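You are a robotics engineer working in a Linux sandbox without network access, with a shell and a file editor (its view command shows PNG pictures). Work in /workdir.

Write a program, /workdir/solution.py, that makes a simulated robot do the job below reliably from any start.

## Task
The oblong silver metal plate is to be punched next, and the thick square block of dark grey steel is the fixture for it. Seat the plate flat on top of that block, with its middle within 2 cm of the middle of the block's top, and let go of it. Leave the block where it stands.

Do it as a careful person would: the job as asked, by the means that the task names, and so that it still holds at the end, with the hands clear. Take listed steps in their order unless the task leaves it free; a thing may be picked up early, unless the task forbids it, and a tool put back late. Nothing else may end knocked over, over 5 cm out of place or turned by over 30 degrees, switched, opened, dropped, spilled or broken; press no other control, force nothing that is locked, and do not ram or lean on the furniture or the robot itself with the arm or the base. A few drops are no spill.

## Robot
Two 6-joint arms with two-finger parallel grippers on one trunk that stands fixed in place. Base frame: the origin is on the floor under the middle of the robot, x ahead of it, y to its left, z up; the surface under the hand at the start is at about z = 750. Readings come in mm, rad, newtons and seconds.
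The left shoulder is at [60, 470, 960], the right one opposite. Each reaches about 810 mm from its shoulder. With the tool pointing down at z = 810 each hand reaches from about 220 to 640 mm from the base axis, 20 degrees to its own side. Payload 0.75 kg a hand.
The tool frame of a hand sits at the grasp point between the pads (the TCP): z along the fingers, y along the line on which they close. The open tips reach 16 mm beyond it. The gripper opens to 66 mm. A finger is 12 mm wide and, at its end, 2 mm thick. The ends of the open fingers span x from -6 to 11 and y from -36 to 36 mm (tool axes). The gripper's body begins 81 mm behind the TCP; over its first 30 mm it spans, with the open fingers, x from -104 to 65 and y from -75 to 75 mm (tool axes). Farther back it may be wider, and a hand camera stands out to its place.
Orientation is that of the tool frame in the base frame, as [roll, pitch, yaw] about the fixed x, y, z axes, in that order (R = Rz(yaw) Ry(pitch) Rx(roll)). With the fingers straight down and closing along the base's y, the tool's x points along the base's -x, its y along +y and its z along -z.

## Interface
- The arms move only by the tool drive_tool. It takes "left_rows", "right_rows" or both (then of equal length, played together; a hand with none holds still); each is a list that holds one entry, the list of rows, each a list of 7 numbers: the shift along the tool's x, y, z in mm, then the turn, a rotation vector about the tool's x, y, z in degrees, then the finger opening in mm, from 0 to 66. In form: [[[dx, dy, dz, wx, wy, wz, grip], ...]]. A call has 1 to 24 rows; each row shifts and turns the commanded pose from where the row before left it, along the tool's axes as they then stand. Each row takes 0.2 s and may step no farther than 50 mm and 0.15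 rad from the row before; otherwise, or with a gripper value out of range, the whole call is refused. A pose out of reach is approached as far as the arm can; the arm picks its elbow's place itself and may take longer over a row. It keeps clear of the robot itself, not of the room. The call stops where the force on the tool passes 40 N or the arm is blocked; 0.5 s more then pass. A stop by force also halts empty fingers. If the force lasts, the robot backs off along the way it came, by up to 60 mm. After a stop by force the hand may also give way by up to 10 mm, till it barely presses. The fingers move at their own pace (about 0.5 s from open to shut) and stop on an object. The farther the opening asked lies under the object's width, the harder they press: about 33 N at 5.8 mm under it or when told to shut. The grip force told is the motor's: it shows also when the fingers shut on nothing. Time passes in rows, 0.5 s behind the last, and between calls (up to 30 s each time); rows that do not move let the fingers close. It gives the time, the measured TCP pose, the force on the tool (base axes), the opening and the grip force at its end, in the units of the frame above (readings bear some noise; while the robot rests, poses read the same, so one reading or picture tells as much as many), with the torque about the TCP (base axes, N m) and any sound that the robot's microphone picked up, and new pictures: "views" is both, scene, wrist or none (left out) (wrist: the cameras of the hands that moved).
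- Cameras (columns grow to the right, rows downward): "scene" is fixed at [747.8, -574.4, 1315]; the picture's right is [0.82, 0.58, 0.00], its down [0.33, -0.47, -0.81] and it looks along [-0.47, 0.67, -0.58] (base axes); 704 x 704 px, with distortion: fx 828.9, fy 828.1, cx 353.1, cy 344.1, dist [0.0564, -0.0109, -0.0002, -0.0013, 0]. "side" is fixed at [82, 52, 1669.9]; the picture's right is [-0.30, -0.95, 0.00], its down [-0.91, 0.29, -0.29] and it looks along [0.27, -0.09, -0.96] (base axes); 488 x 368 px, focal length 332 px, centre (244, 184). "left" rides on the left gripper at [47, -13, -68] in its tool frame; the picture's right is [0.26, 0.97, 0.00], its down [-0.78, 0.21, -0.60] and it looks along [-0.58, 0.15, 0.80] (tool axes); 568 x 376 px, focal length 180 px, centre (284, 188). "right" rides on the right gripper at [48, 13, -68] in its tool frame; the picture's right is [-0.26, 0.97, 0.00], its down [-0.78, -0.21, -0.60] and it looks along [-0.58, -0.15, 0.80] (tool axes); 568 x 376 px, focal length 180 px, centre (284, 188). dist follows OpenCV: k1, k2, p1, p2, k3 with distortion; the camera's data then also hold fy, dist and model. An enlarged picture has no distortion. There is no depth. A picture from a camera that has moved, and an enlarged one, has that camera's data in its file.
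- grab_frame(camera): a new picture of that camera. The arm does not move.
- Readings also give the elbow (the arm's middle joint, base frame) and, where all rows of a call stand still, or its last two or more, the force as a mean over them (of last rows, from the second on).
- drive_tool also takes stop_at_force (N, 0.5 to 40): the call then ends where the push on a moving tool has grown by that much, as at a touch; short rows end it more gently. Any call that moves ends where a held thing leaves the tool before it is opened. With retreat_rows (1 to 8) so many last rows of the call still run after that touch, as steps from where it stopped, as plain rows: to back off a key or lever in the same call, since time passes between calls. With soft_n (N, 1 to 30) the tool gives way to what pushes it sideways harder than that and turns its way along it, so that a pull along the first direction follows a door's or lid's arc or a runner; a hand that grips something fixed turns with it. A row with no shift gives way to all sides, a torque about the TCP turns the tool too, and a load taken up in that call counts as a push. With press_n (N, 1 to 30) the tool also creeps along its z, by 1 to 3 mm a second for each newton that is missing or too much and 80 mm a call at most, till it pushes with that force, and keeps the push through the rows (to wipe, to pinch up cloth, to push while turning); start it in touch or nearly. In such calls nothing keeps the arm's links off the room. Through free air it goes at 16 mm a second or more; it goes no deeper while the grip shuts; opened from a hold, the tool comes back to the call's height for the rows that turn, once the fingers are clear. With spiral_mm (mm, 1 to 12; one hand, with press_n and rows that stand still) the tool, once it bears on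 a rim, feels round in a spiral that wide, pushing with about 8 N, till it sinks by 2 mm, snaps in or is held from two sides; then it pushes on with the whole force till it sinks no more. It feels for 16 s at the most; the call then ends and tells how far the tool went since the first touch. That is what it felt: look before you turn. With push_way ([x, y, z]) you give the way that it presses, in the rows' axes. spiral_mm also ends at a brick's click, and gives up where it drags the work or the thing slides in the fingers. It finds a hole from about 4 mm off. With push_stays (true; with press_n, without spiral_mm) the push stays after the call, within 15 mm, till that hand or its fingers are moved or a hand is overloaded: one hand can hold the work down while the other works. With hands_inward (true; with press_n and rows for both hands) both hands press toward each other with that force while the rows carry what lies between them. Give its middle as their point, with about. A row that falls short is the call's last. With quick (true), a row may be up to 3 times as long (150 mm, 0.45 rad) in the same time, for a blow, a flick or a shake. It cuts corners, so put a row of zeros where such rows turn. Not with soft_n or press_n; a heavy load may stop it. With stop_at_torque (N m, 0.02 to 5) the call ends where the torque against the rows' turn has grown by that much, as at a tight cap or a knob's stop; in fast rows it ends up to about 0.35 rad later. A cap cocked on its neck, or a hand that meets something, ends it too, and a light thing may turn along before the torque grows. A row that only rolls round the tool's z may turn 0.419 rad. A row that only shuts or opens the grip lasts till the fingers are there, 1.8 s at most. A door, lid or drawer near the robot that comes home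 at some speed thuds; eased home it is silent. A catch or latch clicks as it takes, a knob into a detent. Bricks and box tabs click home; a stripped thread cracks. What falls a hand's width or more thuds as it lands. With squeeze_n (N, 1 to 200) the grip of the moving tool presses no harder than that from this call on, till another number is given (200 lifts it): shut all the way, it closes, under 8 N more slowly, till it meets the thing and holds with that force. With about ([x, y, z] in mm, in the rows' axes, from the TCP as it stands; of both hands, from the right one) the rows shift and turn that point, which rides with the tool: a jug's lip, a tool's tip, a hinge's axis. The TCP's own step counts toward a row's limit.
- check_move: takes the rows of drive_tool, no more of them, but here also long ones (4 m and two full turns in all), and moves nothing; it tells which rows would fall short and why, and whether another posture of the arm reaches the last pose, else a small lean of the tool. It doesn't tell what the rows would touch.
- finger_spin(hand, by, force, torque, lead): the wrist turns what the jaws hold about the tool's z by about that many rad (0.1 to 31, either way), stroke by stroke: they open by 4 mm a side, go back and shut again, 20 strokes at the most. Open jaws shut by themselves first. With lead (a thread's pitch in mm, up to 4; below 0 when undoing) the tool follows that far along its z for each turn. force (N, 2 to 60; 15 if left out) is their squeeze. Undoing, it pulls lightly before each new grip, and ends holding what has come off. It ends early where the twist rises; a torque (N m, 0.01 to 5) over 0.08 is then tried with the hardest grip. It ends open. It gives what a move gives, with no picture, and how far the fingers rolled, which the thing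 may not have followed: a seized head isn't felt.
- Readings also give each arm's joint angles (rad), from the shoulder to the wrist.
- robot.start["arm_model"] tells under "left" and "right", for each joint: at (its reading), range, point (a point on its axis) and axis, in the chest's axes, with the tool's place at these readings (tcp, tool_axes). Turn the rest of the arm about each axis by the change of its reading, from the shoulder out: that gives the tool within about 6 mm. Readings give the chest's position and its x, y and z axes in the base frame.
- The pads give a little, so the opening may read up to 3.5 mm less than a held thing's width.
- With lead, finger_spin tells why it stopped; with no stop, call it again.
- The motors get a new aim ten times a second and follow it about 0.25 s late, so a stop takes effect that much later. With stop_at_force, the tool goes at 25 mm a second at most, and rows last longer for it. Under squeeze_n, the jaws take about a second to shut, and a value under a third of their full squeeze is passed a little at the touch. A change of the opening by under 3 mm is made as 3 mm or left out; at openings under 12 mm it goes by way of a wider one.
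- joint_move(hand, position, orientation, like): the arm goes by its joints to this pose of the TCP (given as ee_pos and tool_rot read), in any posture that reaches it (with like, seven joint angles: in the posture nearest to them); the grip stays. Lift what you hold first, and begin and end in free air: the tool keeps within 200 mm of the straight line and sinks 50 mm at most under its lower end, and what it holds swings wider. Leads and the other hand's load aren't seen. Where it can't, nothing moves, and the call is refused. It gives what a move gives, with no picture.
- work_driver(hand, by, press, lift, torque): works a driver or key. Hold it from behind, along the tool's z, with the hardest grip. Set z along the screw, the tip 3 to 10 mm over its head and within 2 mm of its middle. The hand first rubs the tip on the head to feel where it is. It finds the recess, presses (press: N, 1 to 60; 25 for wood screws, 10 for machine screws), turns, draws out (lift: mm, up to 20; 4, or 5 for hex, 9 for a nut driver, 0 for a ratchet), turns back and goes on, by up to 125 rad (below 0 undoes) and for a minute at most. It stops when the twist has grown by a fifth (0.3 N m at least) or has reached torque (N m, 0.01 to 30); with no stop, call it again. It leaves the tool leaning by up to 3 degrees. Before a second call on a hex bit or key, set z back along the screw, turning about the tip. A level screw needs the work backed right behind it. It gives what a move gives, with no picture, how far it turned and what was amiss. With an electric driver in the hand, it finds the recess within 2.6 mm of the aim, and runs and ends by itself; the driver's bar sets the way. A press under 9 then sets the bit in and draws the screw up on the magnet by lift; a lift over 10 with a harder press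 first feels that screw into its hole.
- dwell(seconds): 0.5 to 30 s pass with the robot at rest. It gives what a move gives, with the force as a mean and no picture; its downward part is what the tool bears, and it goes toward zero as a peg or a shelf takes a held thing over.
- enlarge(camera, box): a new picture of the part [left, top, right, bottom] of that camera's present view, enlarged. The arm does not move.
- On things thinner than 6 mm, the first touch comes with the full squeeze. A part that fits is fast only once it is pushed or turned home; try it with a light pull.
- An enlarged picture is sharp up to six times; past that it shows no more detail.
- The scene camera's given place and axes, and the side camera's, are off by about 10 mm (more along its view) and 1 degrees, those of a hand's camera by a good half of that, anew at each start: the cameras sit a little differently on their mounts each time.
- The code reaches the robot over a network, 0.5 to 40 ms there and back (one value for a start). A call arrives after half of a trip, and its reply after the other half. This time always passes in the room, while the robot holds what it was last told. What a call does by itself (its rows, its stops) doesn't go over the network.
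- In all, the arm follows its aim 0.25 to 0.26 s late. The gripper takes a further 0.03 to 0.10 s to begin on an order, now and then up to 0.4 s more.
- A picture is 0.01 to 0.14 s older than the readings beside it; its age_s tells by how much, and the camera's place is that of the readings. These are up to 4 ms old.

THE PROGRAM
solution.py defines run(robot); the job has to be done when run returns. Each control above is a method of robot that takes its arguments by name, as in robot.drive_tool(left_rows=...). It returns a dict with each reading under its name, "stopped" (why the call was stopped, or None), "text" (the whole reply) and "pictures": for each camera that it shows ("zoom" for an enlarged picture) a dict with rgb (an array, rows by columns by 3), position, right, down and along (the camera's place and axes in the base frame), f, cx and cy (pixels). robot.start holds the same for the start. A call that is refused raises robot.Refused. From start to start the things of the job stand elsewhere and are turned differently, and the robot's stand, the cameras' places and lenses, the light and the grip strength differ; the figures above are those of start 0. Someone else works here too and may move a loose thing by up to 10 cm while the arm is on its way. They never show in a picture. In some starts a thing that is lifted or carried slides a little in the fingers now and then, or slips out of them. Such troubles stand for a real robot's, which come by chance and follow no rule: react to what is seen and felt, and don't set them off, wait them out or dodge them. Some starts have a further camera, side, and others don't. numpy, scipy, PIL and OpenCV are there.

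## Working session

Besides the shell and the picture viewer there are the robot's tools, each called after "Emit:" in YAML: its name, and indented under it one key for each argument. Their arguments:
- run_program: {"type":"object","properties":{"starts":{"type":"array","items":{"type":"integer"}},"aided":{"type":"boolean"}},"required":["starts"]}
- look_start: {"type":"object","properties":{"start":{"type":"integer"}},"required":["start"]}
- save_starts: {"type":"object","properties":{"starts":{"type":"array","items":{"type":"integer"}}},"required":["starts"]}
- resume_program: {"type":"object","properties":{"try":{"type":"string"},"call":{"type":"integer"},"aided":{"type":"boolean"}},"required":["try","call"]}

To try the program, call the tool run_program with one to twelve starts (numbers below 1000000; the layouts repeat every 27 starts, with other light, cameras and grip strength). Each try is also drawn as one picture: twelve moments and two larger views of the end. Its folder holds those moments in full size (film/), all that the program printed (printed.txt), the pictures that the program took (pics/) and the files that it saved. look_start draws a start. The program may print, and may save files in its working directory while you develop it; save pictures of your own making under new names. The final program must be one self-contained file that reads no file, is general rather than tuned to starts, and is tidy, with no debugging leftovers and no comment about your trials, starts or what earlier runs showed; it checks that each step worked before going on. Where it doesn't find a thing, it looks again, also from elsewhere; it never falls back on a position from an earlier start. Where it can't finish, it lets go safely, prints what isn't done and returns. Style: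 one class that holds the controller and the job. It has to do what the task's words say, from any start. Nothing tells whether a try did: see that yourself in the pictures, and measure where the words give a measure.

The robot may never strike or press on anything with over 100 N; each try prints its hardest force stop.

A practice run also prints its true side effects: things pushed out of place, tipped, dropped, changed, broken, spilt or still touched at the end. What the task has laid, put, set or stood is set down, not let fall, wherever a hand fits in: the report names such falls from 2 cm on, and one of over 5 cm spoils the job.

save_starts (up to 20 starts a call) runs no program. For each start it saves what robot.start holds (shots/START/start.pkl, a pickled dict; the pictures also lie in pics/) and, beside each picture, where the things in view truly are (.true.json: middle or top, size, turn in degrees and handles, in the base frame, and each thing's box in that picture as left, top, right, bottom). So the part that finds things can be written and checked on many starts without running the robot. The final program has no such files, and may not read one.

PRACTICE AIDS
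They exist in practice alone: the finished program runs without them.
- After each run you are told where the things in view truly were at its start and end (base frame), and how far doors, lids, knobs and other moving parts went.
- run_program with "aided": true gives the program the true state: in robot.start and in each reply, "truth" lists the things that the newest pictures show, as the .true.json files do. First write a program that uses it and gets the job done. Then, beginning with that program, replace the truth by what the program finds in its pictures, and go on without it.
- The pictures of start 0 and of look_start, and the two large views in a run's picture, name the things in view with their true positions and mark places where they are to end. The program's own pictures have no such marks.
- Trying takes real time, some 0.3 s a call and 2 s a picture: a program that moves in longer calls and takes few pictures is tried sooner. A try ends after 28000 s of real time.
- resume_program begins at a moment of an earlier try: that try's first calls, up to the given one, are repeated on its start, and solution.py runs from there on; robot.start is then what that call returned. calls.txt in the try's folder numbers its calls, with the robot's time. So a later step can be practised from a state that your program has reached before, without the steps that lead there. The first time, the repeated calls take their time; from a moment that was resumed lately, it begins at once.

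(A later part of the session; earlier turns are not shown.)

```bash
cd /workdir && sed -n 1,420p dev/cls.py
```

```text
class PlateSeater:
    """Finds the plate and the block, lowers the plate into the block's pocket and works it home."""

    def __init__(self, robot):
        self.robot, self.now = robot, robot.start
        self.pictures = dict(robot.start["pictures"])
        self.known = {"plate": None, "block": None}
        self.held = None  # the plate's pose in the tool frame while it is gripped
        self.arms = {}
        chest = frame(np.array(self.now["chest axes"]).T, self.now["chest position"])
        for hand in HANDS:
            model = self.now["arm_model"][hand]
            at, axes = np.array(model["at"])[JOINTS], np.array(model["axis"])[JOINTS] @ chest[:3, :3].T
            self.arm = self.arms[hand] = SimpleNamespace(
                name=hand, at=at, aim=at, free=4.5, grip=OPEN, tip=FINGERTIP, limits=np.array(model["range"])[JOINTS],
                points=apply(chest, model["point"])[JOINTS], axes=axes / np.linalg.norm(axes, axis=1, keepdims=True),
                tool=chest @ frame(Rotation.from_matrix(np.array(model["tool_axes"]).T).as_matrix(), model["tcp"]))
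            self.arm.mount = relative(self.pose(), camera_pose(self.pictures[hand]))
            self.arm.shots = [(self.pictures[hand], self.pose())]

    # The working arm's geometry

    def reading(self, name):
        return self.now[f"{self.arm.name}_{name}"]

    def pose(self):
        return frame(Rotation.from_euler("xyz", self.reading("tool_rot")).as_matrix(), self.reading("ee_pos"))

    def forward(self, q, point=(0, 0, 0)):
        """The tool's pose at these joint angles, and the Jacobian of one of its points."""
        arm, T, axes, points = self.arm, np.eye(4), [], []
        for axis, pivot, R in zip(arm.axes, arm.points, turn(arm.axes * (q - arm.at)[:, None])):
            axes.append(T[:3, :3] @ axis)
            points.append(apply(T, pivot))
            T = T @ frame(R, pivot - R @ pivot)
        T = T @ arm.tool
        return T, np.hstack([np.cross(axes, apply(T, point) - points), axes]).T

    def joints(self):
        """The joint angles that agree best with both their own readings and the tool's."""
        read, weights = np.array(self.reading("joint angles"))[JOINTS], np.array([1, 1, 1, 200, 200, 200])
        T, J = self.forward(read)
        return read + damped_step(J, difference(self.pose(), T), weights, np.full(6, 200))

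    def push(self):
        """The downward force that the shoulder works with, against its own friction and whatever the hand bears on."""
        way = self.forward(self.joints(), WRIST)[1][:3, SHOULDER]
        return way @ self.reading("ft_force") / way[2]

    def posture(self, T):
        """The joint angles for this tool pose, with the elbow up and the wrist bent down, or None."""
        arm = self.arm
        to, start = T[:2, 3] - arm.points[0, :2], arm.tool[:2, 3] - arm.points[0, :2]
        q = np.array([arm.at[0] + arm.axes[0, 2] * np.angle(complex(*to) / complex(*start)), 0.6, 1.3, 0, 1, 0])
        F, J = self.forward(q)
        q[-1] = yaw_of(relative(F, T)) * (J[3:, -1] @ F[:3, 2])
        for _ in range(25):
            F, J = self.forward(q)
            step = np.linalg.lstsq(J, difference(T, F), rcond=None)[0]
            if abs(step).max() < 1e-5:
                free = ((q > arm.limits[:, 0] + 0.06) & (q < arm.limits[:, 1] - 0.06)).all()
                return q if free and q[WRIST_PITCH] > 0.15 and abs(q[FOREARM]) < 1.6 else None
            q = q + step * min(1, 0.3 / abs(step).max())
        return None

    def reach(self, T, lean, back=0):
        """The tool pose that puts the fingertips at T, or so far back from it, leaning along its x."""
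        return T @ pitched(-lean) @ FINGERS_DOWN @ level(*(-self.arm.tip - back * UP))

    def strain(self, T):
        """How awkward this tool pose is for the arm; infinite where it is out of reach or too near the plinth."""
        q, body = self.posture(T), apply(T, GRIPPER_BODY)
        if q is None or ((body[:, 0] < PLINTH_FRONT + 15) & (body[:, 2] < PLINTH_TOP + 15)).any():
            return np.inf
        lean = np.radians(tilt_of(T @ FINGERS_DOWN))
        return (lean + 4 * abs(lean - np.clip(lean, *CLEAR_LEANS)) + 0.2 * abs(q[FOREARM]) + 0.05 * abs(q[-1])
                + 1.2 * max(1.3 - q[ELBOW], 0) + 4 * max(0.9 - q[ELBOW], 0) + 3 * max(0.35 - q[WRIST_PITCH], 0))

    def stances(self, T, back=0, dip=0.0):
        """The strain of reaching for T with each lean from each of its four sides."""
        return {(lean, k): self.strain(self.reach(T @ quarter(k), lean - dip, back)) for lean in LEANS for k in range(4)}

    def stance(self, T, back=0):
        """The easiest lean for reaching for T, and the quarter turn to go with it."""
        stances = self.stances(T, back)
        if min(stances.values()) == np.inf:
            raise RuntimeError("a thing lies out of reach")
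        return min(stances, key=stances.get)

    def distance(self, hand, T):
        return np.linalg.norm(T[:2, 3] - self.arms[hand].points[SHOULDER, :2])

    # Moving

    def send(self, aims):
        """Command the joints to these aims in turn, in rows of the size that the robot takes."""
        arm, steps = self.arm, []
        for start, aim in zip([arm.aim, *aims], aims):
            shift, swing = np.linalg.norm((self.forward(start)[1] @ (aim - start)).reshape(2, 3), axis=1)
            count = int(max(shift / 36, swing / 0.11, abs(aim - start).max() / 0.12)) + 1
            steps += list(np.linspace(start, aim, count + 1)[1:])
        for i in range(0, len(steps), 24):
            poses = [self.forward(q)[0] for q in [arm.aim, *steps[i:i + 24]]]
            rows = [[*D[:3, 3].tolist(), *Rotation.from_matrix(D[:3, :3]).as_rotvec(degrees=True).tolist(), arm.grip]
                    for D in map(relative, poses, poses[1:])]
            self.now = self.robot.drive_tool(**{f"{arm.name}_rows": [rows]})
            arm.aim = self.joints() if self.now["stopped"] else steps[i:i + 24][-1]
            if self.held is not None:
                self.known["plate"] = self.pose() @ self.held
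            if self.now["stopped"]:
                raise RuntimeError(f"the arm was stopped: {self.now['stopped']}")

    def move(self, T):
        """Take the tool straight to T, each joint's aim ahead of it by what its friction takes."""
        start, goal = self.joints(), self.posture(T)
        if goal is None:
            raise RuntimeError("a pose is out of reach")
        line = np.linspace(self.pose()[:3, 3], T[:3, 3], int(np.linalg.norm(difference(T, self.pose())[:3]) / 25) + 3)
        last, ahead, aims = start, self.arm.aim - start, []
        for q, place in zip(np.linspace(start, goal, len(line))[1:], line[1:]):
            for _ in range(3):
                F, J = self.forward(q)
                q[:3] += np.linalg.solve(J[:3, :3], place - F[:3, 3])
            wanted = np.where(abs(q - last) > 4e-4, np.sign(q - last) * FRICTION, ahead)
            aims += [last + wanted] * int(abs(wanted - ahead).max() > 0.012) + [q + wanted]
            last, ahead = q, wanted
        self.send(aims + aims[-1:])
        self.arm.aim, self.arm.free = self.joints() + ahead, np.clip(self.push(), 4.5, 8)
        if np.linalg.norm(difference(T, self.pose())[:3]) > 25:
            raise RuntimeError("the hand fell short of its place")

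    def creep(self, T, point, tolerance, newtons=4, steps=14):
        """Lead a point of the tool to its place in T by small steps, never upward, and pressing down only so hard.

        The tolerances hold along the hand's heading, across it and downward. True if the hand bears on something.
        """
        axes, arm = turn(UP * yaw_of(T @ FINGERS_DOWN)), self.arm
        for _ in range(steps):
            error, spare = difference(T @ level(*point), self.pose() @ level(*point)), arm.free + newtons - self.push()
            error[2] = min(error[2], 0) if spare > 0 else 0
            if (abs(error[:3] @ axes) < tolerance).all() and abs(error[5]) < 0.009:
                break
            wanted = np.r_[axes @ np.clip(0.6 * error[:3] @ axes, -2, 2), 0.6 * error[3:]]
            wanted[2] = max(wanted[2], -0.5 - 0.3 * max(spare, 0))
            J, weights = self.forward(self.joints(), point)[1], np.array([1, 1, 1, 25, 25, 60])
            step = damped_step(J, wanted, weights, np.array([30, 30, 30, 8, 8, 8]))
            if step[SHOULDER] < 0:  # turning the shoulder back would first have to undo its large friction
                step = damped_step(J, wanted, weights, np.array([30, 1e5, 30, 8, 8, 8]))
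            self.send([arm.aim + step])
        return self.push() > arm.free + newtons / 2

    def lift(self, height):
        """Raise the hand by the shoulder alone, so that it scrapes along nothing."""
        q = self.joints()
        q[SHOULDER] += height / self.forward(q)[1][2, SHOULDER] - FRICTION[SHOULDER]
        self.send([q])

        if opening != self.arm.grip:
            self.arm.grip, self.held = float(opening), None
            self.send([self.arm.aim] * 2)

    def let_go(self):
        self.set_grip(np.round(self.reading("opening")) + 8)
        self.lift(25)

    def holding(self):
        return self.held is not None and self.reading("opening") > 2.5

    def park(self, hand):
        """Take a hand up and out to its own side."""
        self.arm = self.arms[hand]
        side = self.arm.points[SHOULDER, 1]
        if self.pose()[2, 3] < TABLE + 140:
            self.lift(TABLE + 160 - self.pose()[2, 3])
        if self.pose()[1, 3] / side < 0.9:
            self.move(self.reach(level(390, side, TABLE + 235), 0))

    def work_with(self, hand):
        self.park(HANDS[hand == "left"])
        self.arm = self.arms[hand]

    # Seeing

    def grab(self, camera):
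        pic = self.robot.grab_frame(camera=camera)["pictures"][camera]
        if camera in HANDS and self.arm.grip == OPEN:
            self.arm.shots.append((pic, self.tool_in(pic)))
        return pic

    def tool_in(self, pic):
        """Where the tool was when its camera took this picture."""
        return camera_pose(pic) @ np.linalg.inv(self.arm.mount)

    def zoom(self, camera, T, radius):
        """An enlarged picture of the disc of this radius round T."""
        view = self.pictures[camera]
        if camera in HANDS:
            view = dict(view, **dict(zip(("right", "down", "along", "position"), (self.pose() @ self.arm.mount)[:3].T)))
        size = np.array(view["rgb"].shape[1::-1])
        rim = project(view, [apply(T @ quarter(k / 2), (radius, 0, 0)) for k in range(8)])
        half = np.clip((np.ptp(rim, axis=0) / size).max(), 1 / 6, 1) * size / 2
        middle = np.clip((rim.min(0) + rim.max(0)) / 2, half, size - half)
        box = [int(round(edge)) for edge in (*(middle - half), *(middle + half))]
        return self.robot.enlarge(camera=camera, box=box)["pictures"]["zoom"]

    def measure(self, camera, thing, guess, wide):
        """Note the pose of the thing within wide of the guess, and of the plate if that is near. Gives what was seen."""
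        pic, seen, screens = self.zoom(camera, guess, wide + (28 if thing == "plate" else 52)), {}, []
        plate = guess if thing == "plate" else self.known["plate"]
        if plate is not None and apart(plate, guess) < 70:
            seen["plate"] = fit_plate(pic, plate, wide + 8)
            screens.append(apply(plate if seen["plate"] is None else seen["plate"], PLATE_BODY))
        if camera in HANDS:
            finger = FINGER_BODY + (0, self.reading("opening") / 2, 0)
            screens += [apply(self.tool_in(pic), finger * (1, side, 1) + self.arm.tip - FINGERTIP) for side in (1, -1)]
        if thing == "block":
            seen["block"] = fit_block(pic, guess, wide, 7 if self.held is not None else wide + 4, screens)
        seen = {name: T for name, T in seen.items() if T is not None}
        self.known.update(seen)
        if self.held is not None and camera in HANDS and "plate" in seen:
            self.held = relative(self.tool_in(pic), seen["plate"])
        return seen

    def look(self, thing, wide, *also):
        """Measure the thing again with the hand's camera, where it was last seen."""
        seen = self.measure(self.arm.name, thing, self.known[thing], wide)
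        for name in (thing, *also):
            if name not in seen:
                raise RuntimeError(f"the {name} is not seen where it was")

    def search(self, camera, thing, centre, half):
        """Try the likeliest spots round centre in a new picture. True if the thing is at one of them."""
        heights, rate = ([TABLE + 5], rate_plate) if thing == "plate" else ([TABLE + BLOCK_HIGH, TABLE], rate_block)
        spots = find_squares(self.grab(camera), centre, half, heights, rate, 4.5 if camera in HANDS else 1.5)
        near = (T for T in spots if T[0, 3] > PLINTH_FRONT - 20 and min(self.distance(hand, T) for hand in HANDS) < 760)
        return any(thing in self.measure(camera, thing, T, 14) for T in islice(near, 6))

    def lookouts(self):
        """The fixed cameras, the same with the arms aside, and last each hand's camera from place to place."""
        fixed = [(camera, (450, 0), 620) for camera in ("scene", "side") if camera in self.pictures]
        yield from fixed
        for hand in HANDS:
            self.park(hand)
        yield from fixed
        for hand, side in zip(HANDS, (1, -1)):
            self.work_with(hand)
            for x, y in ((330, 300), (330, 30), (520, 80), (520, 350)):
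                self.move(self.reach(level(x, y * side, TABLE + 10), np.radians(25), 170))
                yield hand, (x, y * side), 220

    def locate(self, thing):
        if not any(self.search(camera, thing, centre, half) for camera, centre, half in self.lookouts()):
            raise RuntimeError(f"the {thing} is nowhere to be seen")

    def inspect(self, thing):
        """Bring the hand's camera over the thing and measure it; forget its place if it is not about there."""
        T, self.known[thing] = self.known[thing], None
        T = level(*T[:2, 3], TABLE + (5 if thing == "plate" else BLOCK_HIGH), yaw_of(T))
        lean, k = self.stance(T, HOVER)
        self.move(self.reach(T @ quarter(k), lean, HOVER))
        if not (self.search(self.arm.name, thing, T[:2, 3], 180) or thing in self.measure(self.arm.name, thing, T, 18)):
            raise RuntimeError(f"the {thing} is not seen where it was")

    # The job

    def grips(self, hand):
        """The cost of each lean and side with which this hand could take the plate and seat it, or pass it on."""
        self.arm, plate, block = self.arms[hand], self.known["plate"], self.known["block"]
        seats, hovers, costs = self.stances(block, dip=DIP), self.stances(plate, HOVER), {}
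        for (lean, k), strain in self.stances(plate).items():
            seat = min(seats[lean, side] for side in range(4))
            tips = apply(relative(block, plate @ quarter(k)), [[x, y, 0] for x in (-18, 8) for y in (-38, 38)])
            blocked = ((abs(tips[:, :2]) < BLOCK / 2 + 3).all(1) & (tips[:, 2] < -6)).any()
            lengthwise = k % 2 == 0
            costs[lean, k] = max(strain, hovers[lean, k]) + (seat if seat < FINE_STRAIN else 2.5) + 3 * lengthwise + 6 * blocked
        return costs

    def survey(self):
        """Find both things, choose the hand, and let its camera measure them and its own fingertips."""
        for thing in self.known:
            if self.known[thing] is None:
                self.locate(thing)
        plate, block = self.known["plate"], self.known["block"]
        self.work_with(min(HANDS, key=lambda hand: min(self.grips(hand).values())))
        for thing in ("plate", "block") if apart(plate, block) < 100 else ("block", "plate"):
            if thing == "plate" or self.distance(self.arm.name, block) < 700:
                self.inspect(thing)
        self.arm.tip = FINGERTIP + find_fingers(self.arm.shots[-4:])[0]

    def on_block(self):
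        """The plate's pose on the block, turned by quarters to its nearest fit."""
        return squared(relative(self.known["block"], self.known["plate"]), np.eye(4))

    def over_pocket(self):
        T = self.on_block()
        return abs(T[:2, 3]).max() < 9 and abs(T[2, 3]) < 10 and abs(yaw_of(T)) < np.radians(6)

    def seated(self):
        T = self.on_block()
        return abs(T[:2, 3]).max() < 3 and T[2, 3] < PLATE_THICK - 0.35 * POCKET_DEEP and tilt_of(T) < 1.5

    def pick(self):
        """Grip the plate, across its width if that can be done, with a lean that also suits the block."""
        costs = self.grips(self.arm.name)
        lean, k = min(costs, key=costs.get)
        if costs[lean, k] == np.inf:
            raise RuntimeError("this hand cannot take the plate")

        def grasp(height, back=0):
            return self.reach(self.known["plate"] @ quarter(k) @ level(-4, 0, height), lean, back)

        self.set_grip(AJAR)
        for height, back, wide in ((0, HOVER, 35), (0, 45, 15), (10, 0, 10)):
            self.move(grasp(height, back))
            self.look("plate", wide)
        self.creep(grasp(1), self.arm.tip, (2, 1.5, 2))
        self.creep(grasp(-PLATE_THICK - 4), self.arm.tip, (3, 3, 1), steps=12)
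        self.set_grip(0)
        if abs(self.reading("opening") - PLATE[1 - k % 2]) > 3.5:
            self.set_grip(AJAR)
            raise RuntimeError("the fingers did not close on the plate")
        self.held = relative(self.pose(), self.known["plate"])
        self.lift(42)
        self.look("plate", 10)
        if not self.holding():
            raise RuntimeError("the plate did not come up")

    def far_edge(self):
        """The middle of the held plate's far lower edge in the tool frame, with x pointing ahead."""
        return squared(self.held, FINGERS_DOWN) @ level(PLATE[1] / 2, 0, -PLATE_THICK)

    def offer(self, T, short, height):
        """The tool pose that holds the plate's far edge, dipped, so far short of the pocket wall of a block at T."""
        return T @ level(POCKET / 2 - short, 0, height) @ pitched(DIP) @ np.linalg.inv(self.far_edge())

    def easiest_side(self, T):
        return min((T @ quarter(k) for k in range(4)), key=lambda side: self.strain(self.offer(side, 0, 0)))

    def carry(self):
        """Bring the plate low over the block, wherever that stands by then. False if this grip cannot get it there."""
        for _ in range(3):
            block = self.known["block"] = self.easiest_side(self.known["block"])
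            if self.strain(self.offer(block, 0, 0)) > FINE_STRAIN + 0.3:
                return False
            self.move(self.offer(block, 10, 22))
            if "block" in self.measure(self.arm.name, "block", block, 16):
                return True
            if not any(self.search(camera, "block", block[:2, 3], 180) for camera in (self.arm.name, "scene")):
                break
        raise RuntimeError("the block is not seen where it was")

    def lower(self):
        """Put the plate's far edge on the pocket's floor, close to the wall, and let the rest of it down."""
        self.move(self.offer(self.known["block"], 6, 10))
        for short, height, tolerance in ((3.5, 4, (1.2, 0.5, 1.5)), (3, 2.5, (1.2, 0.5, 1.5)), (2, -POCKET_DEEP - 4, (1.5, 0.8, 1))):
            self.measure(self.arm.name, "block", self.known["block"], 8)
            bears = self.creep(self.offer(self.known["block"], short, height), self.far_edge()[:3, 3], tolerance)
        self.measure(self.arm.name, "block", self.known["block"], 8)
        if not (self.holding() and self.over_pocket() and (bears or self.on_block()[2, 3] < PLATE_THICK + 2)):
            raise RuntimeError("the plate did not come down over the pocket")
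        self.let_go()

    def work_home(self):
        """Press and slide the plate toward its low side with shut fingertips, till it lies on the pocket's floor."""
        lean, k = self.stance(self.known["block"])
        self.known["block"] = self.known["block"] @ quarter(k)
        for newtons in (7, 9, 11, 13, 13, None):
            self.set_grip(OPEN)
            self.move(self.reach(self.known["block"] @ level(0, 0, 10), lean, 35))
            self.look("block", 15, "plate")
            if self.seated():
                return
            if newtons is None or not self.over_pocket():
                raise RuntimeError("the plate does not lie flat in the pocket")
            block, plate = self.known["block"], self.on_block()
            low = plate[:2, 2] if tilt_of(plate) > 1.5 else -plate[:2, 3]
            low = low / np.linalg.norm(low)
            spot = block @ level(*(plate[:2, 3] - 9 * low), plate[2, 3])
            self.set_grip(0)
            self.move(self.reach(spot @ level(0, 0, 9), lean))
            if self.creep(self.reach(spot @ level(0, 0, -8), lean), self.arm.tip, (3, 2, 1), newtons, 18):
                slide = block[:3, :3] @ [*(2 * low - plate[:2, 3]), -5]
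                self.creep(level(*slide) @ self.pose(), self.arm.tip, (0.5, 0.5, 1), newtons, 8)
            self.lift(15)

    def set_aside(self):
        """Lay the held plate on a bright, bare stretch of the table that both hands reach."""
        pic = self.grab("scene")

        def clutter(T):
            view, seen = top_view(pic, T, 55, 2)
            return np.ptp(view) - view.min() + 0.002 * max(self.distance(hand, T) for hand in HANDS) + 9 * (not seen.all())

        spot = min((level(x, y, TABLE) for x in range(310, 450, 20) for y in range(-140, 141, 20)), key=clutter)
        spot = self.easiest_side(spot @ frame(turn(np.cross(UP, self.known["block"][:3, 2]))))
        for height in (40, 10):
            self.move(self.offer(spot, 0, height))
        if not self.creep(self.offer(spot, 0, -25), self.far_edge()[:3, 3], (9, 9, 1), steps=30):
            raise RuntimeError("the plate did not come to rest on the table")
        self.let_go()

    def free_hand(self):
        """Get the hand empty, open and off the table."""
        if self.pose()[2, 3] < TABLE + 50:
            self.lift(TABLE + 60 - self.pose()[2, 3])
        if self.holding():
            self.set_aside()
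        self.set_grip(OPEN)

    def attempt(self):
        """Go on with the job from whatever state it is in. False if the plate was only laid down for a better grip."""
        self.free_hand()
        self.survey()
        if not self.over_pocket():
            self.pick()
            if not self.carry():
                self.set_aside()
```

```bash
cd /workdir && sed -n 420,450p dev/cls.py && cat dev/dbg.py
```

```text
                self.set_aside()
                return False
            self.lower()
        self.work_home()
        return True

    def succeeds(self, step):
        try:
            return step()
        except (RuntimeError, self.robot.Refused) as setback:
            print(f"Setback: {setback}.")
            return False

    def withdraw(self):
        self.free_hand()
        self.park(self.arm.name)
        return True

    def run(self):
        done = any(self.succeeds(self.attempt) for _ in range(12))
        clear = any(self.succeeds(self.withdraw) for _ in range(3))
        print("The plate is seated in the block." if done else "Not done: the plate is not seated flat in the block.")
        if not clear:
            print("Not done: the hand is not clear of the work.")


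def run(robot):
    PlateSeater(robot).run()


import pickle, time, traceback
np.set_printoptions(precision=1, suppress=True, linewidth=220)
LOG, TRUTH, VERBOSE = [], {}, True
import builtins
TRACE = []
def print(*a):
    line = ' '.join(map(str, a)); TRACE.append(line)
    if line[:1] not in ' [': builtins.print(line)
def eul(T): return np.degrees(Rotation.from_matrix(T[:3, :3]).as_euler('ZYX'))
class Spy:
    def __init__(s, robot): s.r = robot; s.n = 0; s.t = 0; s.note(robot.start)
    def note(s, o):
        for t in o.get('truth', []): TRUTH[t['name']] = t
        s.t = o.get('time', s.t)
    def __getattr__(s, name):
        f = getattr(s.r, name)
        if name in ('start', 'Refused'): return f
        def g(**k):
            o = f(**k); s.n += 1; s.note(o); return o
        return g
def tp():
    if not TRUTH: return ''
    t = TRUTH.get('oblong blank backup plate'); b = TRUTH.get('steel punching block')
    return f"TRUE {t['centre']} {t['yaw']} {t['tilt']} B {b['centre'][:2]} {b['yaw']}" if t and b else ''
def wrap(name, after=None, before=False):
    f = getattr(PlateSeater, name)
    def g(s, *a, **k):
        if before: print(f'[{s.robot.n} {s.robot.t:.0f}s] == {name}', *[x for x in a if isinstance(x, str)], s.arm.name)
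        r = f(s, *a, **k)
        if after: after(s, r, *a, **k)
        return r
    setattr(PlateSeater, name, g)
for n in 'locate inspect pick carry lower work_home set_aside withdraw'.split(): wrap(n, before=True)
def a_zoom(s, pic, cam, T, radius): LOG.append(dict(tag=str(s.robot.n), cam=cam, pic=pic, guess=T, radius=radius, known=dict(s.known), truth=dict(TRUTH)))
wrap('zoom', a_zoom)
def a_grab(s, pic, cam): LOG.append(dict(tag=str(s.robot.n), cam=cam, pic=pic, grab=True, tool=s.tool_in(pic) if cam in HANDS else None, known=dict(s.known), truth=dict(TRUTH)))
wrap('grab', a_grab)
def a_measure(s, seen, cam, thing, guess, wide):
    line = f'  see#{s.robot.n} {cam} {thing}'
    if not seen: line += f' NONE at {guess[:3, 3]}'
    elif len(seen) == 2: D = s.on_block(); line += f' B {seen["block"][:3, 3]} {eul(seen["block"])} rel {D[:3, 3]} {eul(D)}'
    else:
        for n, T in seen.items(): line += f' {n[0].upper()} {T[:3, 3]} {eul(T)}'
    if s.held is not None: line += f' tip {apply(np.linalg.inv(squared(s.held, FINGERS_DOWN)), s.arm.tip)}'
    print(line, tp())
wrap('measure', a_measure)
def a_move(s, r, T):
    e = difference(s.pose(), T)
    if VERBOSE: print('  move', T[:3, 3].round(), 'lean', round(tilt_of(T @ FINGERS_DOWN)), 'miss', e[:3], np.degrees(e[3:]), 'push', round(s.push(), 1), 'F', s.reading('ft_force'))
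wrap('move', a_move)
_creep, _send, STEPS, SENDS = PlateSeater.creep, PlateSeater.send, [], []
def send(s, aims):
    z0, a0 = apply(s.pose(), s.arm.tip)[2], s.arm.aim
    try: _send(s, aims)
    finally:
        SENDS.append(dict(n=s.robot.n, arm=s.arm.name, a0=a0, sent=aims[-1], aim=s.arm.aim, q=s.joints(), F=s.reading('ft_force'), T=s.pose(), many=len(aims)))
    STEPS.append(f"{(s.forward(a0, s.arm.tip)[1] @ (aims[-1] - a0))[2]:.1f}/{apply(s.pose(), s.arm.tip)[2] - z0:.1f}/{s.push():.1f}")
PlateSeater.send = send
def creep(s, T, point, tol, *a, **k):
    n = s.robot.n; STEPS.clear()
    try: r = _creep(s, T, point, tol, *a, **k)
    finally: print(f'    free {s.arm.free:.1f} steps', *STEPS)
    e = difference(T @ level(*point), s.pose() @ level(*point))
    if VERBOSE: print('  creep', s.robot.n - n, r, 'left', e[:3] @ turn(UP * yaw_of(T @ FINGERS_DOWN)), np.degrees(e[3:]), 'F', s.reading('ft_force'))
    return r
PlateSeater.creep = creep
wrap('set_grip', lambda s, r, o: o < 60 and print('  grip', o, s.reading('opening'), s.reading('finger_force')))
_ff = find_fingers
def find_fingers(shots):
    r = _ff(shots); print('  fingers', r[0], round(r[1], 2), 'singles', *[f'{a} {b:.2f}' for a, b in (_ff([x]) for x in shots)]); return r
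def run(robot):
    spy = Spy(robot)
    try: PlateSeater(spy).run()
    except Exception: traceback.print_exc(); print(traceback.format_exc())
    finally:
        print('calls', spy.n, 'time', spy.t); pickle.dump(LOG, open('log.pkl', 'wb')); pickle.dump(SENDS, open('sends.pkl', 'wb')); open('trace.txt', 'w').write('\n'.join(TRACE) + '\n')
```

```bash
cd /workdir && cat dev/sol.py dev/cls.py dev/dbg.py > solution.py && python3 -c "import solution" && echo ok
```

```text
ok
```

Emit:
run_program:
  starts: [7,3,19]
  aided: true

```text
start 7: the program ran to its end; ended at 176 s after 172 calls; force stops 0; side effects: none; picture: runs/015_start7/film.png
truly, at the start (base frame, mm): oblong blank backup plate middle [583.0, -48.0, 753.0], turned 143.0 degrees; punching block seat top [339.0, 137.0, 767.0], turned 41.0 degrees; steel punching block middle [339.0, 137.0, 760.0], turned -49.0 degrees; touchscreen wallet side button middle [481.0, -107.0, 757.0], slid to -0.0 (shut 0.0, open 0.0); black touchscreen wallet middle [516.0, -137.0, 756.0], turned -169.0 degrees; red display wedge middle [444.0, 15.0, 759.0], turned 180.0 degrees; orange opening pick middle [527.0, -104.0, 751.0], turned 176.0 degrees; laminated guide board middle [507.0, 330.0, 752.0], turned 180.0 degrees; round power plug middle [509.0, -235.0, 755.0], turned 90.0 degrees; clear usb dongle middle [558.0, -77.0, 755.0], turned 68.0 degrees; cased miner reset button middle [606.0, 50.0, 778.0], slid to -0.0 (shut 0.0, open 1.0); handwritten note card middle [595.0, -129.0, 751.0], turned -176.0 degrees; cased miner page button middle [623.0, 55.0, 778.0], slid to -0.0 (shut 0.0, open 1.0); cased miner middle [640.0, 88.0, 772.0], turned -165.0 degrees; cased miner fan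 middle [661.0, 94.0, 784.0], turned to 0.0 degrees (shut 0.0, open 360.0); grey node computer middle [637.0, 342.0, 772.0], turned 178.0 degrees
truly, at the end (base frame, mm): oblong blank backup plate middle [339.0, 137.0, 770.0], turned -139.0 degrees; punching block seat top [339.0, 137.0, 767.0], turned 41.0 degrees; chip card reader middle [500.0, -516.0, 771.0], turned 180.0 degrees; white charging plug middle [511.0, -435.0, 754.0], turned 90.0 degrees; rubber stamp middle [460.0, -630.0, 790.0], turned -90.0 degrees; laminated guide board middle [507.0, 330.0, 752.0], turned 180.0 degrees; spray bottle trigger middle [210.0, -738.0, 975.0], turned to -0.0 degrees (shut 0.0, open 20.0); teal chip card middle [620.0, -530.0, 753.0], turned 180.0 degrees; blue card tray middle [620.0, -530.0, 756.0], turned 180.0 degrees; white charging lead middle [622.0, -390.0, 753.0]; grey node computer middle [637.0, 342.0, 772.0], turned 178.0 degrees; round power plug middle [509.0, -235.0, 755.0], turned 90.0 degrees; voucher card middle [615.0, -660.0, 751.0], turned 180.0 degrees; round power lead middle [622.0, -281.0, 753.0]; ink pad middle [463.0, -765.0, 759.0], turned -90.0 degrees; sponge middle [340.0, -775.0, 766.0]
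truly, parts that move: touchscreen wallet side button slides from 0 (shut) to 0 (open) mm: -0 at the start, -0 to -0 on the way, -0 at the end; cased miner reset button slides from 0 (shut) to 1 (open) mm: -0 at the start, -0 to -0 on the way, -0 at the end; cased miner page button slides from 0 (shut) to 1 (open) mm: -0 at the start, -0 to -0 on the way, -0 at the end; cased miner fan turns from 0 (shut) to 360 (open) degrees: 0 at the start, 0 to 0 on the way, 0 at the end; centre punch tip slides from 0 (shut) to 12 (open) mm: -0 at the start, -0 to -0 on the way, -0 at the end; wallet on key slides from 0 (shut) to 1 (open) mm: -0 at the start, -0 to -0 on the way, -0 at the end; wallet ok key slides from 0 (shut) to 1 (open) mm: -0 at the start, -0 to -0 on the way, -0 at the end; wallet down key slides from 0 (shut) to 1 (open) mm: -0 at the start, -0 to -0 on the way, -0 at the end
Setback: the plate is not seen where it was.
The plate is seated in the block.
calls 172 time 176.4

start 3: the program ran to its end; ended at 177 s after 154 calls; force stops 0; side effects: none; picture: runs/015_start3/film.png
truly, at the start (base frame, mm): oblong blank backup plate middle [583.0, -98.0, 753.0], turned 143.0 degrees; punching block seat top [314.0, 145.0, 767.0], turned 110.0 degrees; spray bottle trigger middle [210.0, -788.0, 975.0], turned to -0.0 degrees (shut 0.0, open 20.0); rubber stamp middle [460.0, -680.0, 790.0], turned -90.0 degrees; ink pad middle [463.0, -815.0, 759.0], turned -90.0 degrees; sponge middle [340.0, -825.0, 766.0]; spray bottle middle [210.0, -825.0, 885.0], turned -90.0 degrees; ink pad lid middle [537.0, -815.0, 753.0], turned to 180.0 degrees (shut 0.0, open 180.0); steel punching block middle [314.0, 145.0, 760.0], turned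 21.0 degrees; chip card reader middle [500.0, -566.0, 771.0], turned -180.0 degrees; voucher card middle [615.0, -710.0, 751.0], turned -180.0 degrees; teal chip card middle [620.0, -580.0, 753.0], turned 180.0 degrees; blue card tray middle [620.0, -580.0, 756.0], turned -180.0 degrees; laminated guide board middle [507.0, 280.0, 752.0], turned 180.0 degrees; red display wedge middle [444.0, -35.0, 759.0], turned -180.0 degrees; white charging plug middle [511.0, -485.0, 754.0], turned 90.0 degrees
truly, at the end (base frame, mm): oblong blank backup plate middle [315.0, 145.0, 770.0], turned 20.0 degrees; punching block seat top [314.0, 145.0, 767.0], turned 110.0 degrees; white charging plug middle [511.0, -485.0, 754.0], turned 90.0 degrees; chip card reader middle [500.0, -566.0, 771.0], turned -180.0 degrees; rubber stamp middle [460.0, -680.0, 790.0], turned -90.0 degrees; laminated guide board middle [507.0, 280.0, 752.0], turned 180.0 degrees; round power plug middle [510.0, -285.0, 755.0], turned 90.0 degrees; white charging lead middle [622.0, -439.0, 753.0]; teal chip card middle [620.0, -580.0, 753.0], turned 180.0 degrees; blue card tray middle [620.0, -580.0, 756.0], turned -180.0 degrees; round power lead middle [622.0, -331.0, 753.0]; grey node computer middle [637.0, 293.0, 772.0], turned 178.0 degrees; spray bottle trigger middle [210.0, -788.0, 975.0], turned to -0.0 degrees (shut 0.0, open 20.0); black touchscreen wallet middle [516.0, -187.0, 756.0], turned -169.0 degrees; blue spare memory card middle [695.0, -565.0, 751.0], turned -180.0 degrees; steel punching block middle [314.0, 145.0, 760.0], turned 20.0 degrees
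truly, parts that move: spray bottle trigger turns from 0 (shut) to 20 (open) degrees: -0 at the start, -0 to -0 on the way, -0 at the end; ink pad lid turns from 0 (shut) to 180 (open) degrees: 180 at the start, 180 to 180 on the way, 180 at the end; cased miner fan turns from 0 (shut) to 360 (open) degrees: 0 at the start, 0 to 0 on the way, 0 at the end; wallet on key slides from 0 (shut) to 1 (open) mm: -0 at the start, -0 to -0 on the way, -0 at the end; wallet ok key slides from 0 (shut) to 1 (open) mm: -0 at the start, -0 to -0 on the way, -0 at the end; wallet f key slides from 0 (shut) to 1 (open) mm: -0 at the start, -0 to -0 on the way, -0 at the end; wallet down key slides from 0 (shut) to 1 (open) mm: -0 at the start, -0 to -0 on the way, -0 at the end; wallet delete key slides from 0 (shut) to 1 (open) mm: -0 at the start, -0 to -0 on the way, -0 at the end
Setback: the plate is not seen where it was.
The plate is seated in the block.
calls 154 time 177.0

start 19: the program ran to its end; ended at 144 s after 140 calls; force stops 1, the hardest at 40 N; side effects: none; picture: runs/015_start19/film.png
truly, at the start (base frame, mm): oblong blank backup plate middle [583.0, -98.0, 753.0], turned 143.0 degrees; punching block seat top [305.0, 111.0, 767.0], turned -28.0 degrees; spray bottle middle [210.0, -825.0, 885.0], turned -90.0 degrees; sponge middle [340.0, -825.0, 766.0]; rubber stamp middle [460.0, -680.0, 790.0], turned -90.0 degrees; ink pad middle [463.0, -815.0, 759.0], turned -90.0 degrees; chip card reader middle [500.0, -566.0, 771.0], turned -180.0 degrees; steel punching block middle [305.0, 111.0, 760.0], turned -118.0 degrees; ink pad lid middle [537.0, -815.0, 753.0], turned to 180.0 degrees (shut 0.0, open 180.0); voucher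 card middle [615.0, -710.0, 751.0], turned -180.0 degrees; white charging plug middle [511.0, -485.0, 754.0], turned 90.0 degrees; red display wedge middle [444.0, -35.0, 759.0], turned -180.0 degrees; teal chip card middle [620.0, -580.0, 753.0], turned 180.0 degrees; blue card tray middle [620.0, -580.0, 756.0], turned -180.0 degrees; laminated guide board middle [507.0, 280.0, 752.0], turned 180.0 degrees; cased miner middle [640.0, 38.0, 772.0], turned -165.0 degrees
truly, at the end (base frame, mm): oblong blank backup plate middle [304.0, 112.0, 770.0], turned 152.0 degrees; punching block seat top [305.0, 112.0, 767.0], turned -28.0 degrees; white charging plug middle [511.0, -485.0, 754.0], turned 90.0 degrees; chip card reader middle [500.0, -566.0, 771.0], turned -180.0 degrees; automatic centre punch middle [533.0, 545.0, 758.0], turned 180.0 degrees; rubber stamp middle [460.0, -680.0, 790.0], turned -90.0 degrees; round power plug middle [510.0, -285.0, 755.0], turned 90.0 degrees; laminated guide board middle [507.0, 280.0, 752.0], turned 180.0 degrees; white charging lead middle [622.0, -439.0, 753.0]; teal chip card middle [620.0, -580.0, 753.0], turned 180.0 degrees; blue card tray middle [620.0, -580.0, 756.0], turned -180.0 degrees; spare washer middle [609.0, 584.0, 754.0], turned -95.0 degrees; grey plate tray middle [640.0, 485.0, 757.0], turned 180.0 degrees; round power lead middle [622.0, -331.0, 753.0]; spare washer middle [609.0, 616.0, 754.0], turned -146.0 degrees; spray bottle trigger middle [210.0, -788.0, 975.0], turned to -0.0 degrees (shut 0.0, open 20.0)
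truly, parts that move: ink pad lid turns from 0 (shut) to 180 (open) degrees: 180 at the start, 180 to 180 on the way, 180 at the end; wallet on key slides from 0 (shut) to 1 (open) mm: -0 at the start, -0 to -0 on the way, -0 at the end; wallet ok key slides from 0 (shut) to 1 (open) mm: -0 at the start, -0 to -0 on the way, -0 at the end; wallet f key slides from 0 (shut) to 1 (open) mm: -0 at the start, -0 to -0 on the way, -0 at the end; wallet down key slides from 0 (shut) to 1 (open) mm: -0 at the start, -0 to -0 on the way, -0 at the end; wallet delete key slides from 0 (shut) to 1 (open) mm: -0 at the start, -0 to -0 on the way, -0 at the end; wallet e key slides from 0 (shut) to 1 (open) mm: -0 at the start, -0 to -0 on the way, -0 at the end; wallet up key slides from 0 (shut) to 1 (open) mm: -0 at the start, -0 to -0 on the way, -0 at the end
Setback: the arm was stopped: stopped in row 1 (right hand): the force on the tool passed its limit at 40 N (the readings are from after the stop); the commanded pose is now the measured one.
The plate is seated in the block.
calls 140 time 144.3
```

```bash
cd /workdir && cut -c1-260 runs/015_start19/trace.txt
```

```text
[0 0s] == locate plate right
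  see#2 scene plate P [584.9 -97.1 761.6] [143.3  -0.1  -0.4] TRUE [583.0, -98.0, 753.0] 143.0 0 B [305.0, 111.0] -118.0
[2 0s] == locate block right
  see#4 scene block B [306.7 108.5 783.2] [62.3 -0.6 -0.1] TRUE [583.0, -98.0, 753.0] 143.0 0 B [305.0, 111.0] -118.0
  move [ 395.  470. 1001.] lean 0 miss [-1.  -0.7 -2.2] [-0.8  0.3 -0.4] push 6.7 F [1.0, -0.9, 7.4]
[5 10s] == inspect block right
  move [286.  69. 877.] lean 25 miss [  1.8  -8.9 -19.8] [-2.3 -0.1 -0.1] push 5.6 F [-5.8, -16.3, 2.8]
  see#9 right block B [307.  100.4 763. ] [62.9  2.7 -0.4] TRUE [583.0, -98.0, 753.0] 143.0 0 B [305.0, 111.0] -118.0
[9 18s] == inspect plate right
  move [ 558. -133.  862.] lean 25 miss [-4.2  4.8 -2.4] [0.7 0.8 0.1] push 3.6 F [-18.9, -10.4, 0.3]
  see#12 right plate P [ 580.3 -100.2  755. ] [144.2  -1.1   1.7] TRUE [583.0, -98.0, 753.0] 143.0 0 B [305.0, 111.0] -118.0
  fingers [ 0.4  5.  -3.8] 0.63 singles [ 0.4  5.  -4. ] 0.66 [ 0.4  5.2 -4. ] 0.68 [ 0.4  5.  -3.8] 0.56
[12 23s] == pick right
  grip 56.0 55.9 0.0
  move [ 550. -154.  852.] lean 33 miss [ 0.3  1.2 -5.5] [-0.   0.6  0. ] push -6.6 F [17.7, 9.8, -4.4]
  see#15 right plate P [581.6 -99.8 755.7] [144.1  -0.8   1.2] TRUE [583.0, -98.0, 753.0] 143.0 0 B [305.0, 111.0] -118.0
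  move [ 568. -129.  806.] lean 34 miss [ 1.3 -1.8  6.1] [ 0.2 -0.1 -0.1] push 4.8 F [-15.3, -9.8, 4.2]
  see#17 right plate P [ 583.4 -100.3  756.9] [143.9  -0.7   1.4] TRUE [583.0, -98.0, 753.0] 143.0 0 B [305.0, 111.0] -118.0
  move [ 584. -108.  780.] lean 34 miss [ 0.1 -0.5 -1. ] [-0.2 -0.4 -0.1] push 3.4 F [-17.7, -11.1, 4.0]
  see#19 right plate P [ 584.5 -101.3  757. ] [143.9  -0.7   1.6] TRUE [583.0, -98.0, 753.0] 143.0 0 B [305.0, 111.0] -118.0
    free 4.5 steps -2.0/-2.2/4.1 -1.8/-2.0/4.6 -1.6/-0.4/4.4 -1.7/-1.3/5.7
  creep 4 False left [-0.6 -1.3 -1.9] [-0.   0.3 -0.1] F [-8.1, -4.0, 6.0]
    free 4.5 steps -1.3/-2.3/4.4 -1.7/-1.6/4.5 -1.7/-0.8/5.0 -1.6/-1.3/6.1 -1.2/-0.0/5.8 -1.3/0.3/6.0 -1.2/-0.1/7.1 -0.9/0.0/6.4 -1.1/-0.2/8.2 -0.6/-0.0/8.8
  creep 10 True left [-1.1  1.3 -5.4] [-0.3  0.1  0.4] F [-10.7, -6.5, 9.4]
  grip 0 39.5 29.0
  see#36 right plate P [590.6 -93.1 790.4] [143.8  -0.1  -2.1] tip [-2.4  0.4 -3.6] TRUE [589.0, -90.0, 787.0] 143.0 4 B [305.0, 111.0] -118.0
[36 43s] == carry right
  move [306.  89. 802.] lean 25 miss [ 3.8 -2.3 -3.3] [-0.9 -0.7 -0.1] push 3.6 F [-9.1, -20.6, 2.7]
  see#38 right block B [309.3 101.9 765.8] [62.5  1.9 -0.7] rel [-10.1  -3.1  22.6] [ 0.4  7.4 -0.5] tip [-2.3  0.4 -3.6] TRUE [302.0, 100.0, 791.0] 152.0 6 B [305.0, 111.0] -118.0
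[38 47s] == lower right
  move [309.  93. 793.] lean 26 miss [-0.3  0.1 -0.4] [-0.  -0.   0.2] push 5.1 F [-7.3, -18.7, 4.7]
  see#40 right block B [310.1 102.  765.7] [62.7  3.  -0.3] rel [-5.2  1.2 16.6] [ 0.   4.9 -0.4] tip [-2.3  0.4 -3.6] TRUE [301.0, 107.0, 784.0] 152.0 5 B [305.0, 111.0] -118.0
    free 5.1 steps -1.8/-1.4/5.3 -1.6/-3.1/4.1 -1.0/0.0/4.7 -1.0/-1.3/5.2 -0.2/0.8/3.1 -0.6/0.1/2.8 -0.6/-1.2/2.8 0.0/-0.3/3.0
  creep 8 False left [ 0.4 -0.4  0.5] [-0.3  0.2 -0.1] F [-8.6, -20.1, 2.7]
  see#49 right block B [309.8 102.6 766.1] [62.8  2.4 -0.3] rel [-2.1  0.1  9.9] [0.1 6.2 0.1] tip [-2.4  0.4 -3.6] TRUE [303.0, 109.0, 778.0] 152.0 6 B [305.0, 111.0] -118.0
    free 5.1 steps
  creep 0 False left [ 1.1  0.2 -0.3] [ 0.1 -0.1  0.1] F [-8.6, -20.1, 2.7]
  see#50 right block B [310.1 102.5 766.1] [62.8  2.4 -0.4] rel [-2.1  0.4  9.9] [0.1 6.2 0.2] tip [-2.4  0.4 -3.6] TRUE [303.0, 109.0, 778.0] 152.0 6 B [305.0, 111.0] -118.0
    free 5.1 steps -2.1/-0.4/5.6 -1.6/-3.9/4.6 -2.0/-0.8/4.4 -1.9/-0.1/5.3 -1.6/-0.2/7.8 -0.8/-0.0/8.5 -0.6/0.0/5.5 -1.5/0.0/7.6 -0.8/0.1/8.6 -0.6/-0.1/8.5 -0.6/-0.0/9.6
  creep 11 True left [-1.4  0.5 -4.2] [-0.3  0.2  0.1] F [2.9, 2.2, 9.6]
  see#62 right block B [311.1 102.9 765.9] [62.7  3.1 -0.5] rel [0.4 0.5 4.9] [0.2 4.9 0.1] tip [-2.3  0.4 -3.6] TRUE [305.0, 112.0, 773.0] 152.0 5 B [305.0, 111.0] -118.0
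  grip 48.0 48.6 0.1
[64 66s] == work_home right
  move [308.  87. 820.] lean 27 miss [-0.4 -1.4 -5.6] [-0.2  0.  -0.2] push -7.9 F [9.4, 19.5, -6.5]
  see#67 right block B [309.1 101.5 765.1] [62.9  2.8 -0.5] rel [0.3 0.4 3.2] [-0.1  3.7  0. ] TRUE [305.0, 112.0, 771.0] 152.0 3 B [305.0, 111.0] -118.0
  grip 0 0.0 22.8
  move [309.  92. 791.] lean 27 miss [1.5 0.4 5.7] [-0.  -0.1 -0.2] push 5.2 F [-6.3, -17.2, 4.7]
    free 5.2 steps -2.0/0.7/4.7 -2.0/-1.1/3.3 -1.9/-3.1/4.0 -2.0/-2.0/3.5 -2.0/-3.5/4.3 -2.0/-0.1/5.1 -2.0/-2.3/4.8 -2.0/-0.9/4.9 -2.0/-0.1/5.9 -2.0/-0.1/6.6 -2.0/-0.1/9.0 -1.4/-0.1/7.1 -1.9/-0.0/10.2 -1.0/0.0/9.0 -1.4/0.0/9.4 -1.3/0.0/7.4 -1.9/0.0/10.0 -1.1/-
  creep 18 True left [-1.2 -0.1 -9.9] [-0.3  0.4  0.1] F [1.2, -0.9, 9.2]
    free 5.2 steps -1.4/-0.0/11.0 -0.9/0.0/13.5 -0.1/0.0/14.6 -0.0/0.0/15.2 -0.0/-0.0/15.7 -0.0/0.1/14.0 0.0/-0.2/12.8 0.0/0.0/13.6
  creep 8 True left [-1.  -0.6 -5. ] [-0.3  0.2 -0.1] F [-1.5, -3.2, 13.6]
  move [306.  85. 820.] lean 27 miss [-2.7 -1.  -5.5] [ 0.2 -0.   0.1] push -9.0 F [7.4, 19.2, -7.7]
  see#99 right block B [309.4 101.7 765. ] [62.8  2.9 -0.6] rel [0.4 0.6 3.1] [-0.1  3.7  0.2] TRUE [304.0, 112.0, 771.0] 152.0 3 B [305.0, 111.0] -118.0
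  grip 0 0.0 22.6
  move [309.  92. 791.] lean 27 miss [-0.2  1.8  6.6] [0.3 0.1 0.2] push 5.1 F [-7.6, -17.6, 4.6]
    free 5.1 steps -2.0/-1.2/3.4 -2.0/-0.3/2.7 -2.0/-1.2/3.9 -2.0/-1.0/4.7 -2.0/-2.3/5.8 -2.0/-1.8/5.2 -2.0/-2.5/4.6 -2.0/-1.6/5.8 -2.0/-1.3/6.6 -2.0/0.0/8.1 -2.0/-0.1/10.6 -1.5/-0.1/9.7 -1.8/-0.1/9.8 -1.7/-0.1/10.2 -1.6/0.0/9.7 -1.8/0.0/12.6 -0.9/-0.0/9.8 -1.
  creep 18 True left [ -2.    0.1 -10. ] [-0.3  0.2 -0.2] F [3.8, 4.6, 11.0]
    free 5.1 steps -1.5/0.0/13.0 -0.9/0.0/14.4 -0.0/0.0/15.0 -0.0/-0.3/15.6 -0.0/0.0/16.2
Setback: the arm was stopped: stopped in row 1 (right hand): the force on the tool passed its limit at 40 N (the readings are from after the stop); the commanded pose is now the measured one.
  move [ 395. -475.  997.] lean 0 miss [-1.9  0.7 -5.9] [1.7 0.8 0.1] push 4.5 F [-13.6, 1.4, -4.9]
[130 128s] == inspect plate left
  move [287. 114. 868.] lean 15 miss [ 2.1  2.6 -1.7] [ 1.2 -0.6  0.5] push 5.3 F [-5.3, 12.2, 1.8]
  see#133 left plate P [315.3 111.7 760.4] [146.8   0.7  -2.6] TRUE [304.0, 112.0, 770.0] 152.0 0 B [305.0, 112.0] -118.0
[133 133s] == inspect block left
  move [287. 113. 883.] lean 15 miss [-1.6  0.3 -3. ] [ 0.1  0.5 -0.2] push -9.5 F [-0.8, 0.7, -9.8]
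  see#136 left block B [316.8 111.2 758.4] [56.8 -2.3 -0.8] rel [-0.2  0.6  1.8] [ 0.  -0.2  0.1] TRUE [304.0, 112.0, 770.0] 152.0 0 B [305.0, 112.0] -118.0
  fingers [1. 4. 9.] 0.64 singles [3.  1.4 3. ] 0.52 [0.8 4.  9. ] 0.73 [0.8 4.  8.8] 0.72
[136 134s] == work_home left
  move [304. 111. 828.] lean 16 miss [ 2.3 -0.3  1.4] [-0.  -0.6 -0.4] push 5.7 F [1.0, -2.5, 6.1]
  see#138 left block B [315.2 111.  758.2] [-33.3  -0.7   2.2] rel [-0.7 -0.3  2.1] [-0.   0.1  0.4] TRUE [304.0, 112.0, 770.0] 152.0 0 B [305.0, 112.0] -118.0
[138 138s] == withdraw left
  move [ 396.  466. 1010.] lean 0 miss [-2.5  0.1 -7.8] [-1.5  1.   0.2] push 3.5 F [-12.0, -0.1, -5.1]
The plate is seated in the block.
calls 140 time 144.3
```

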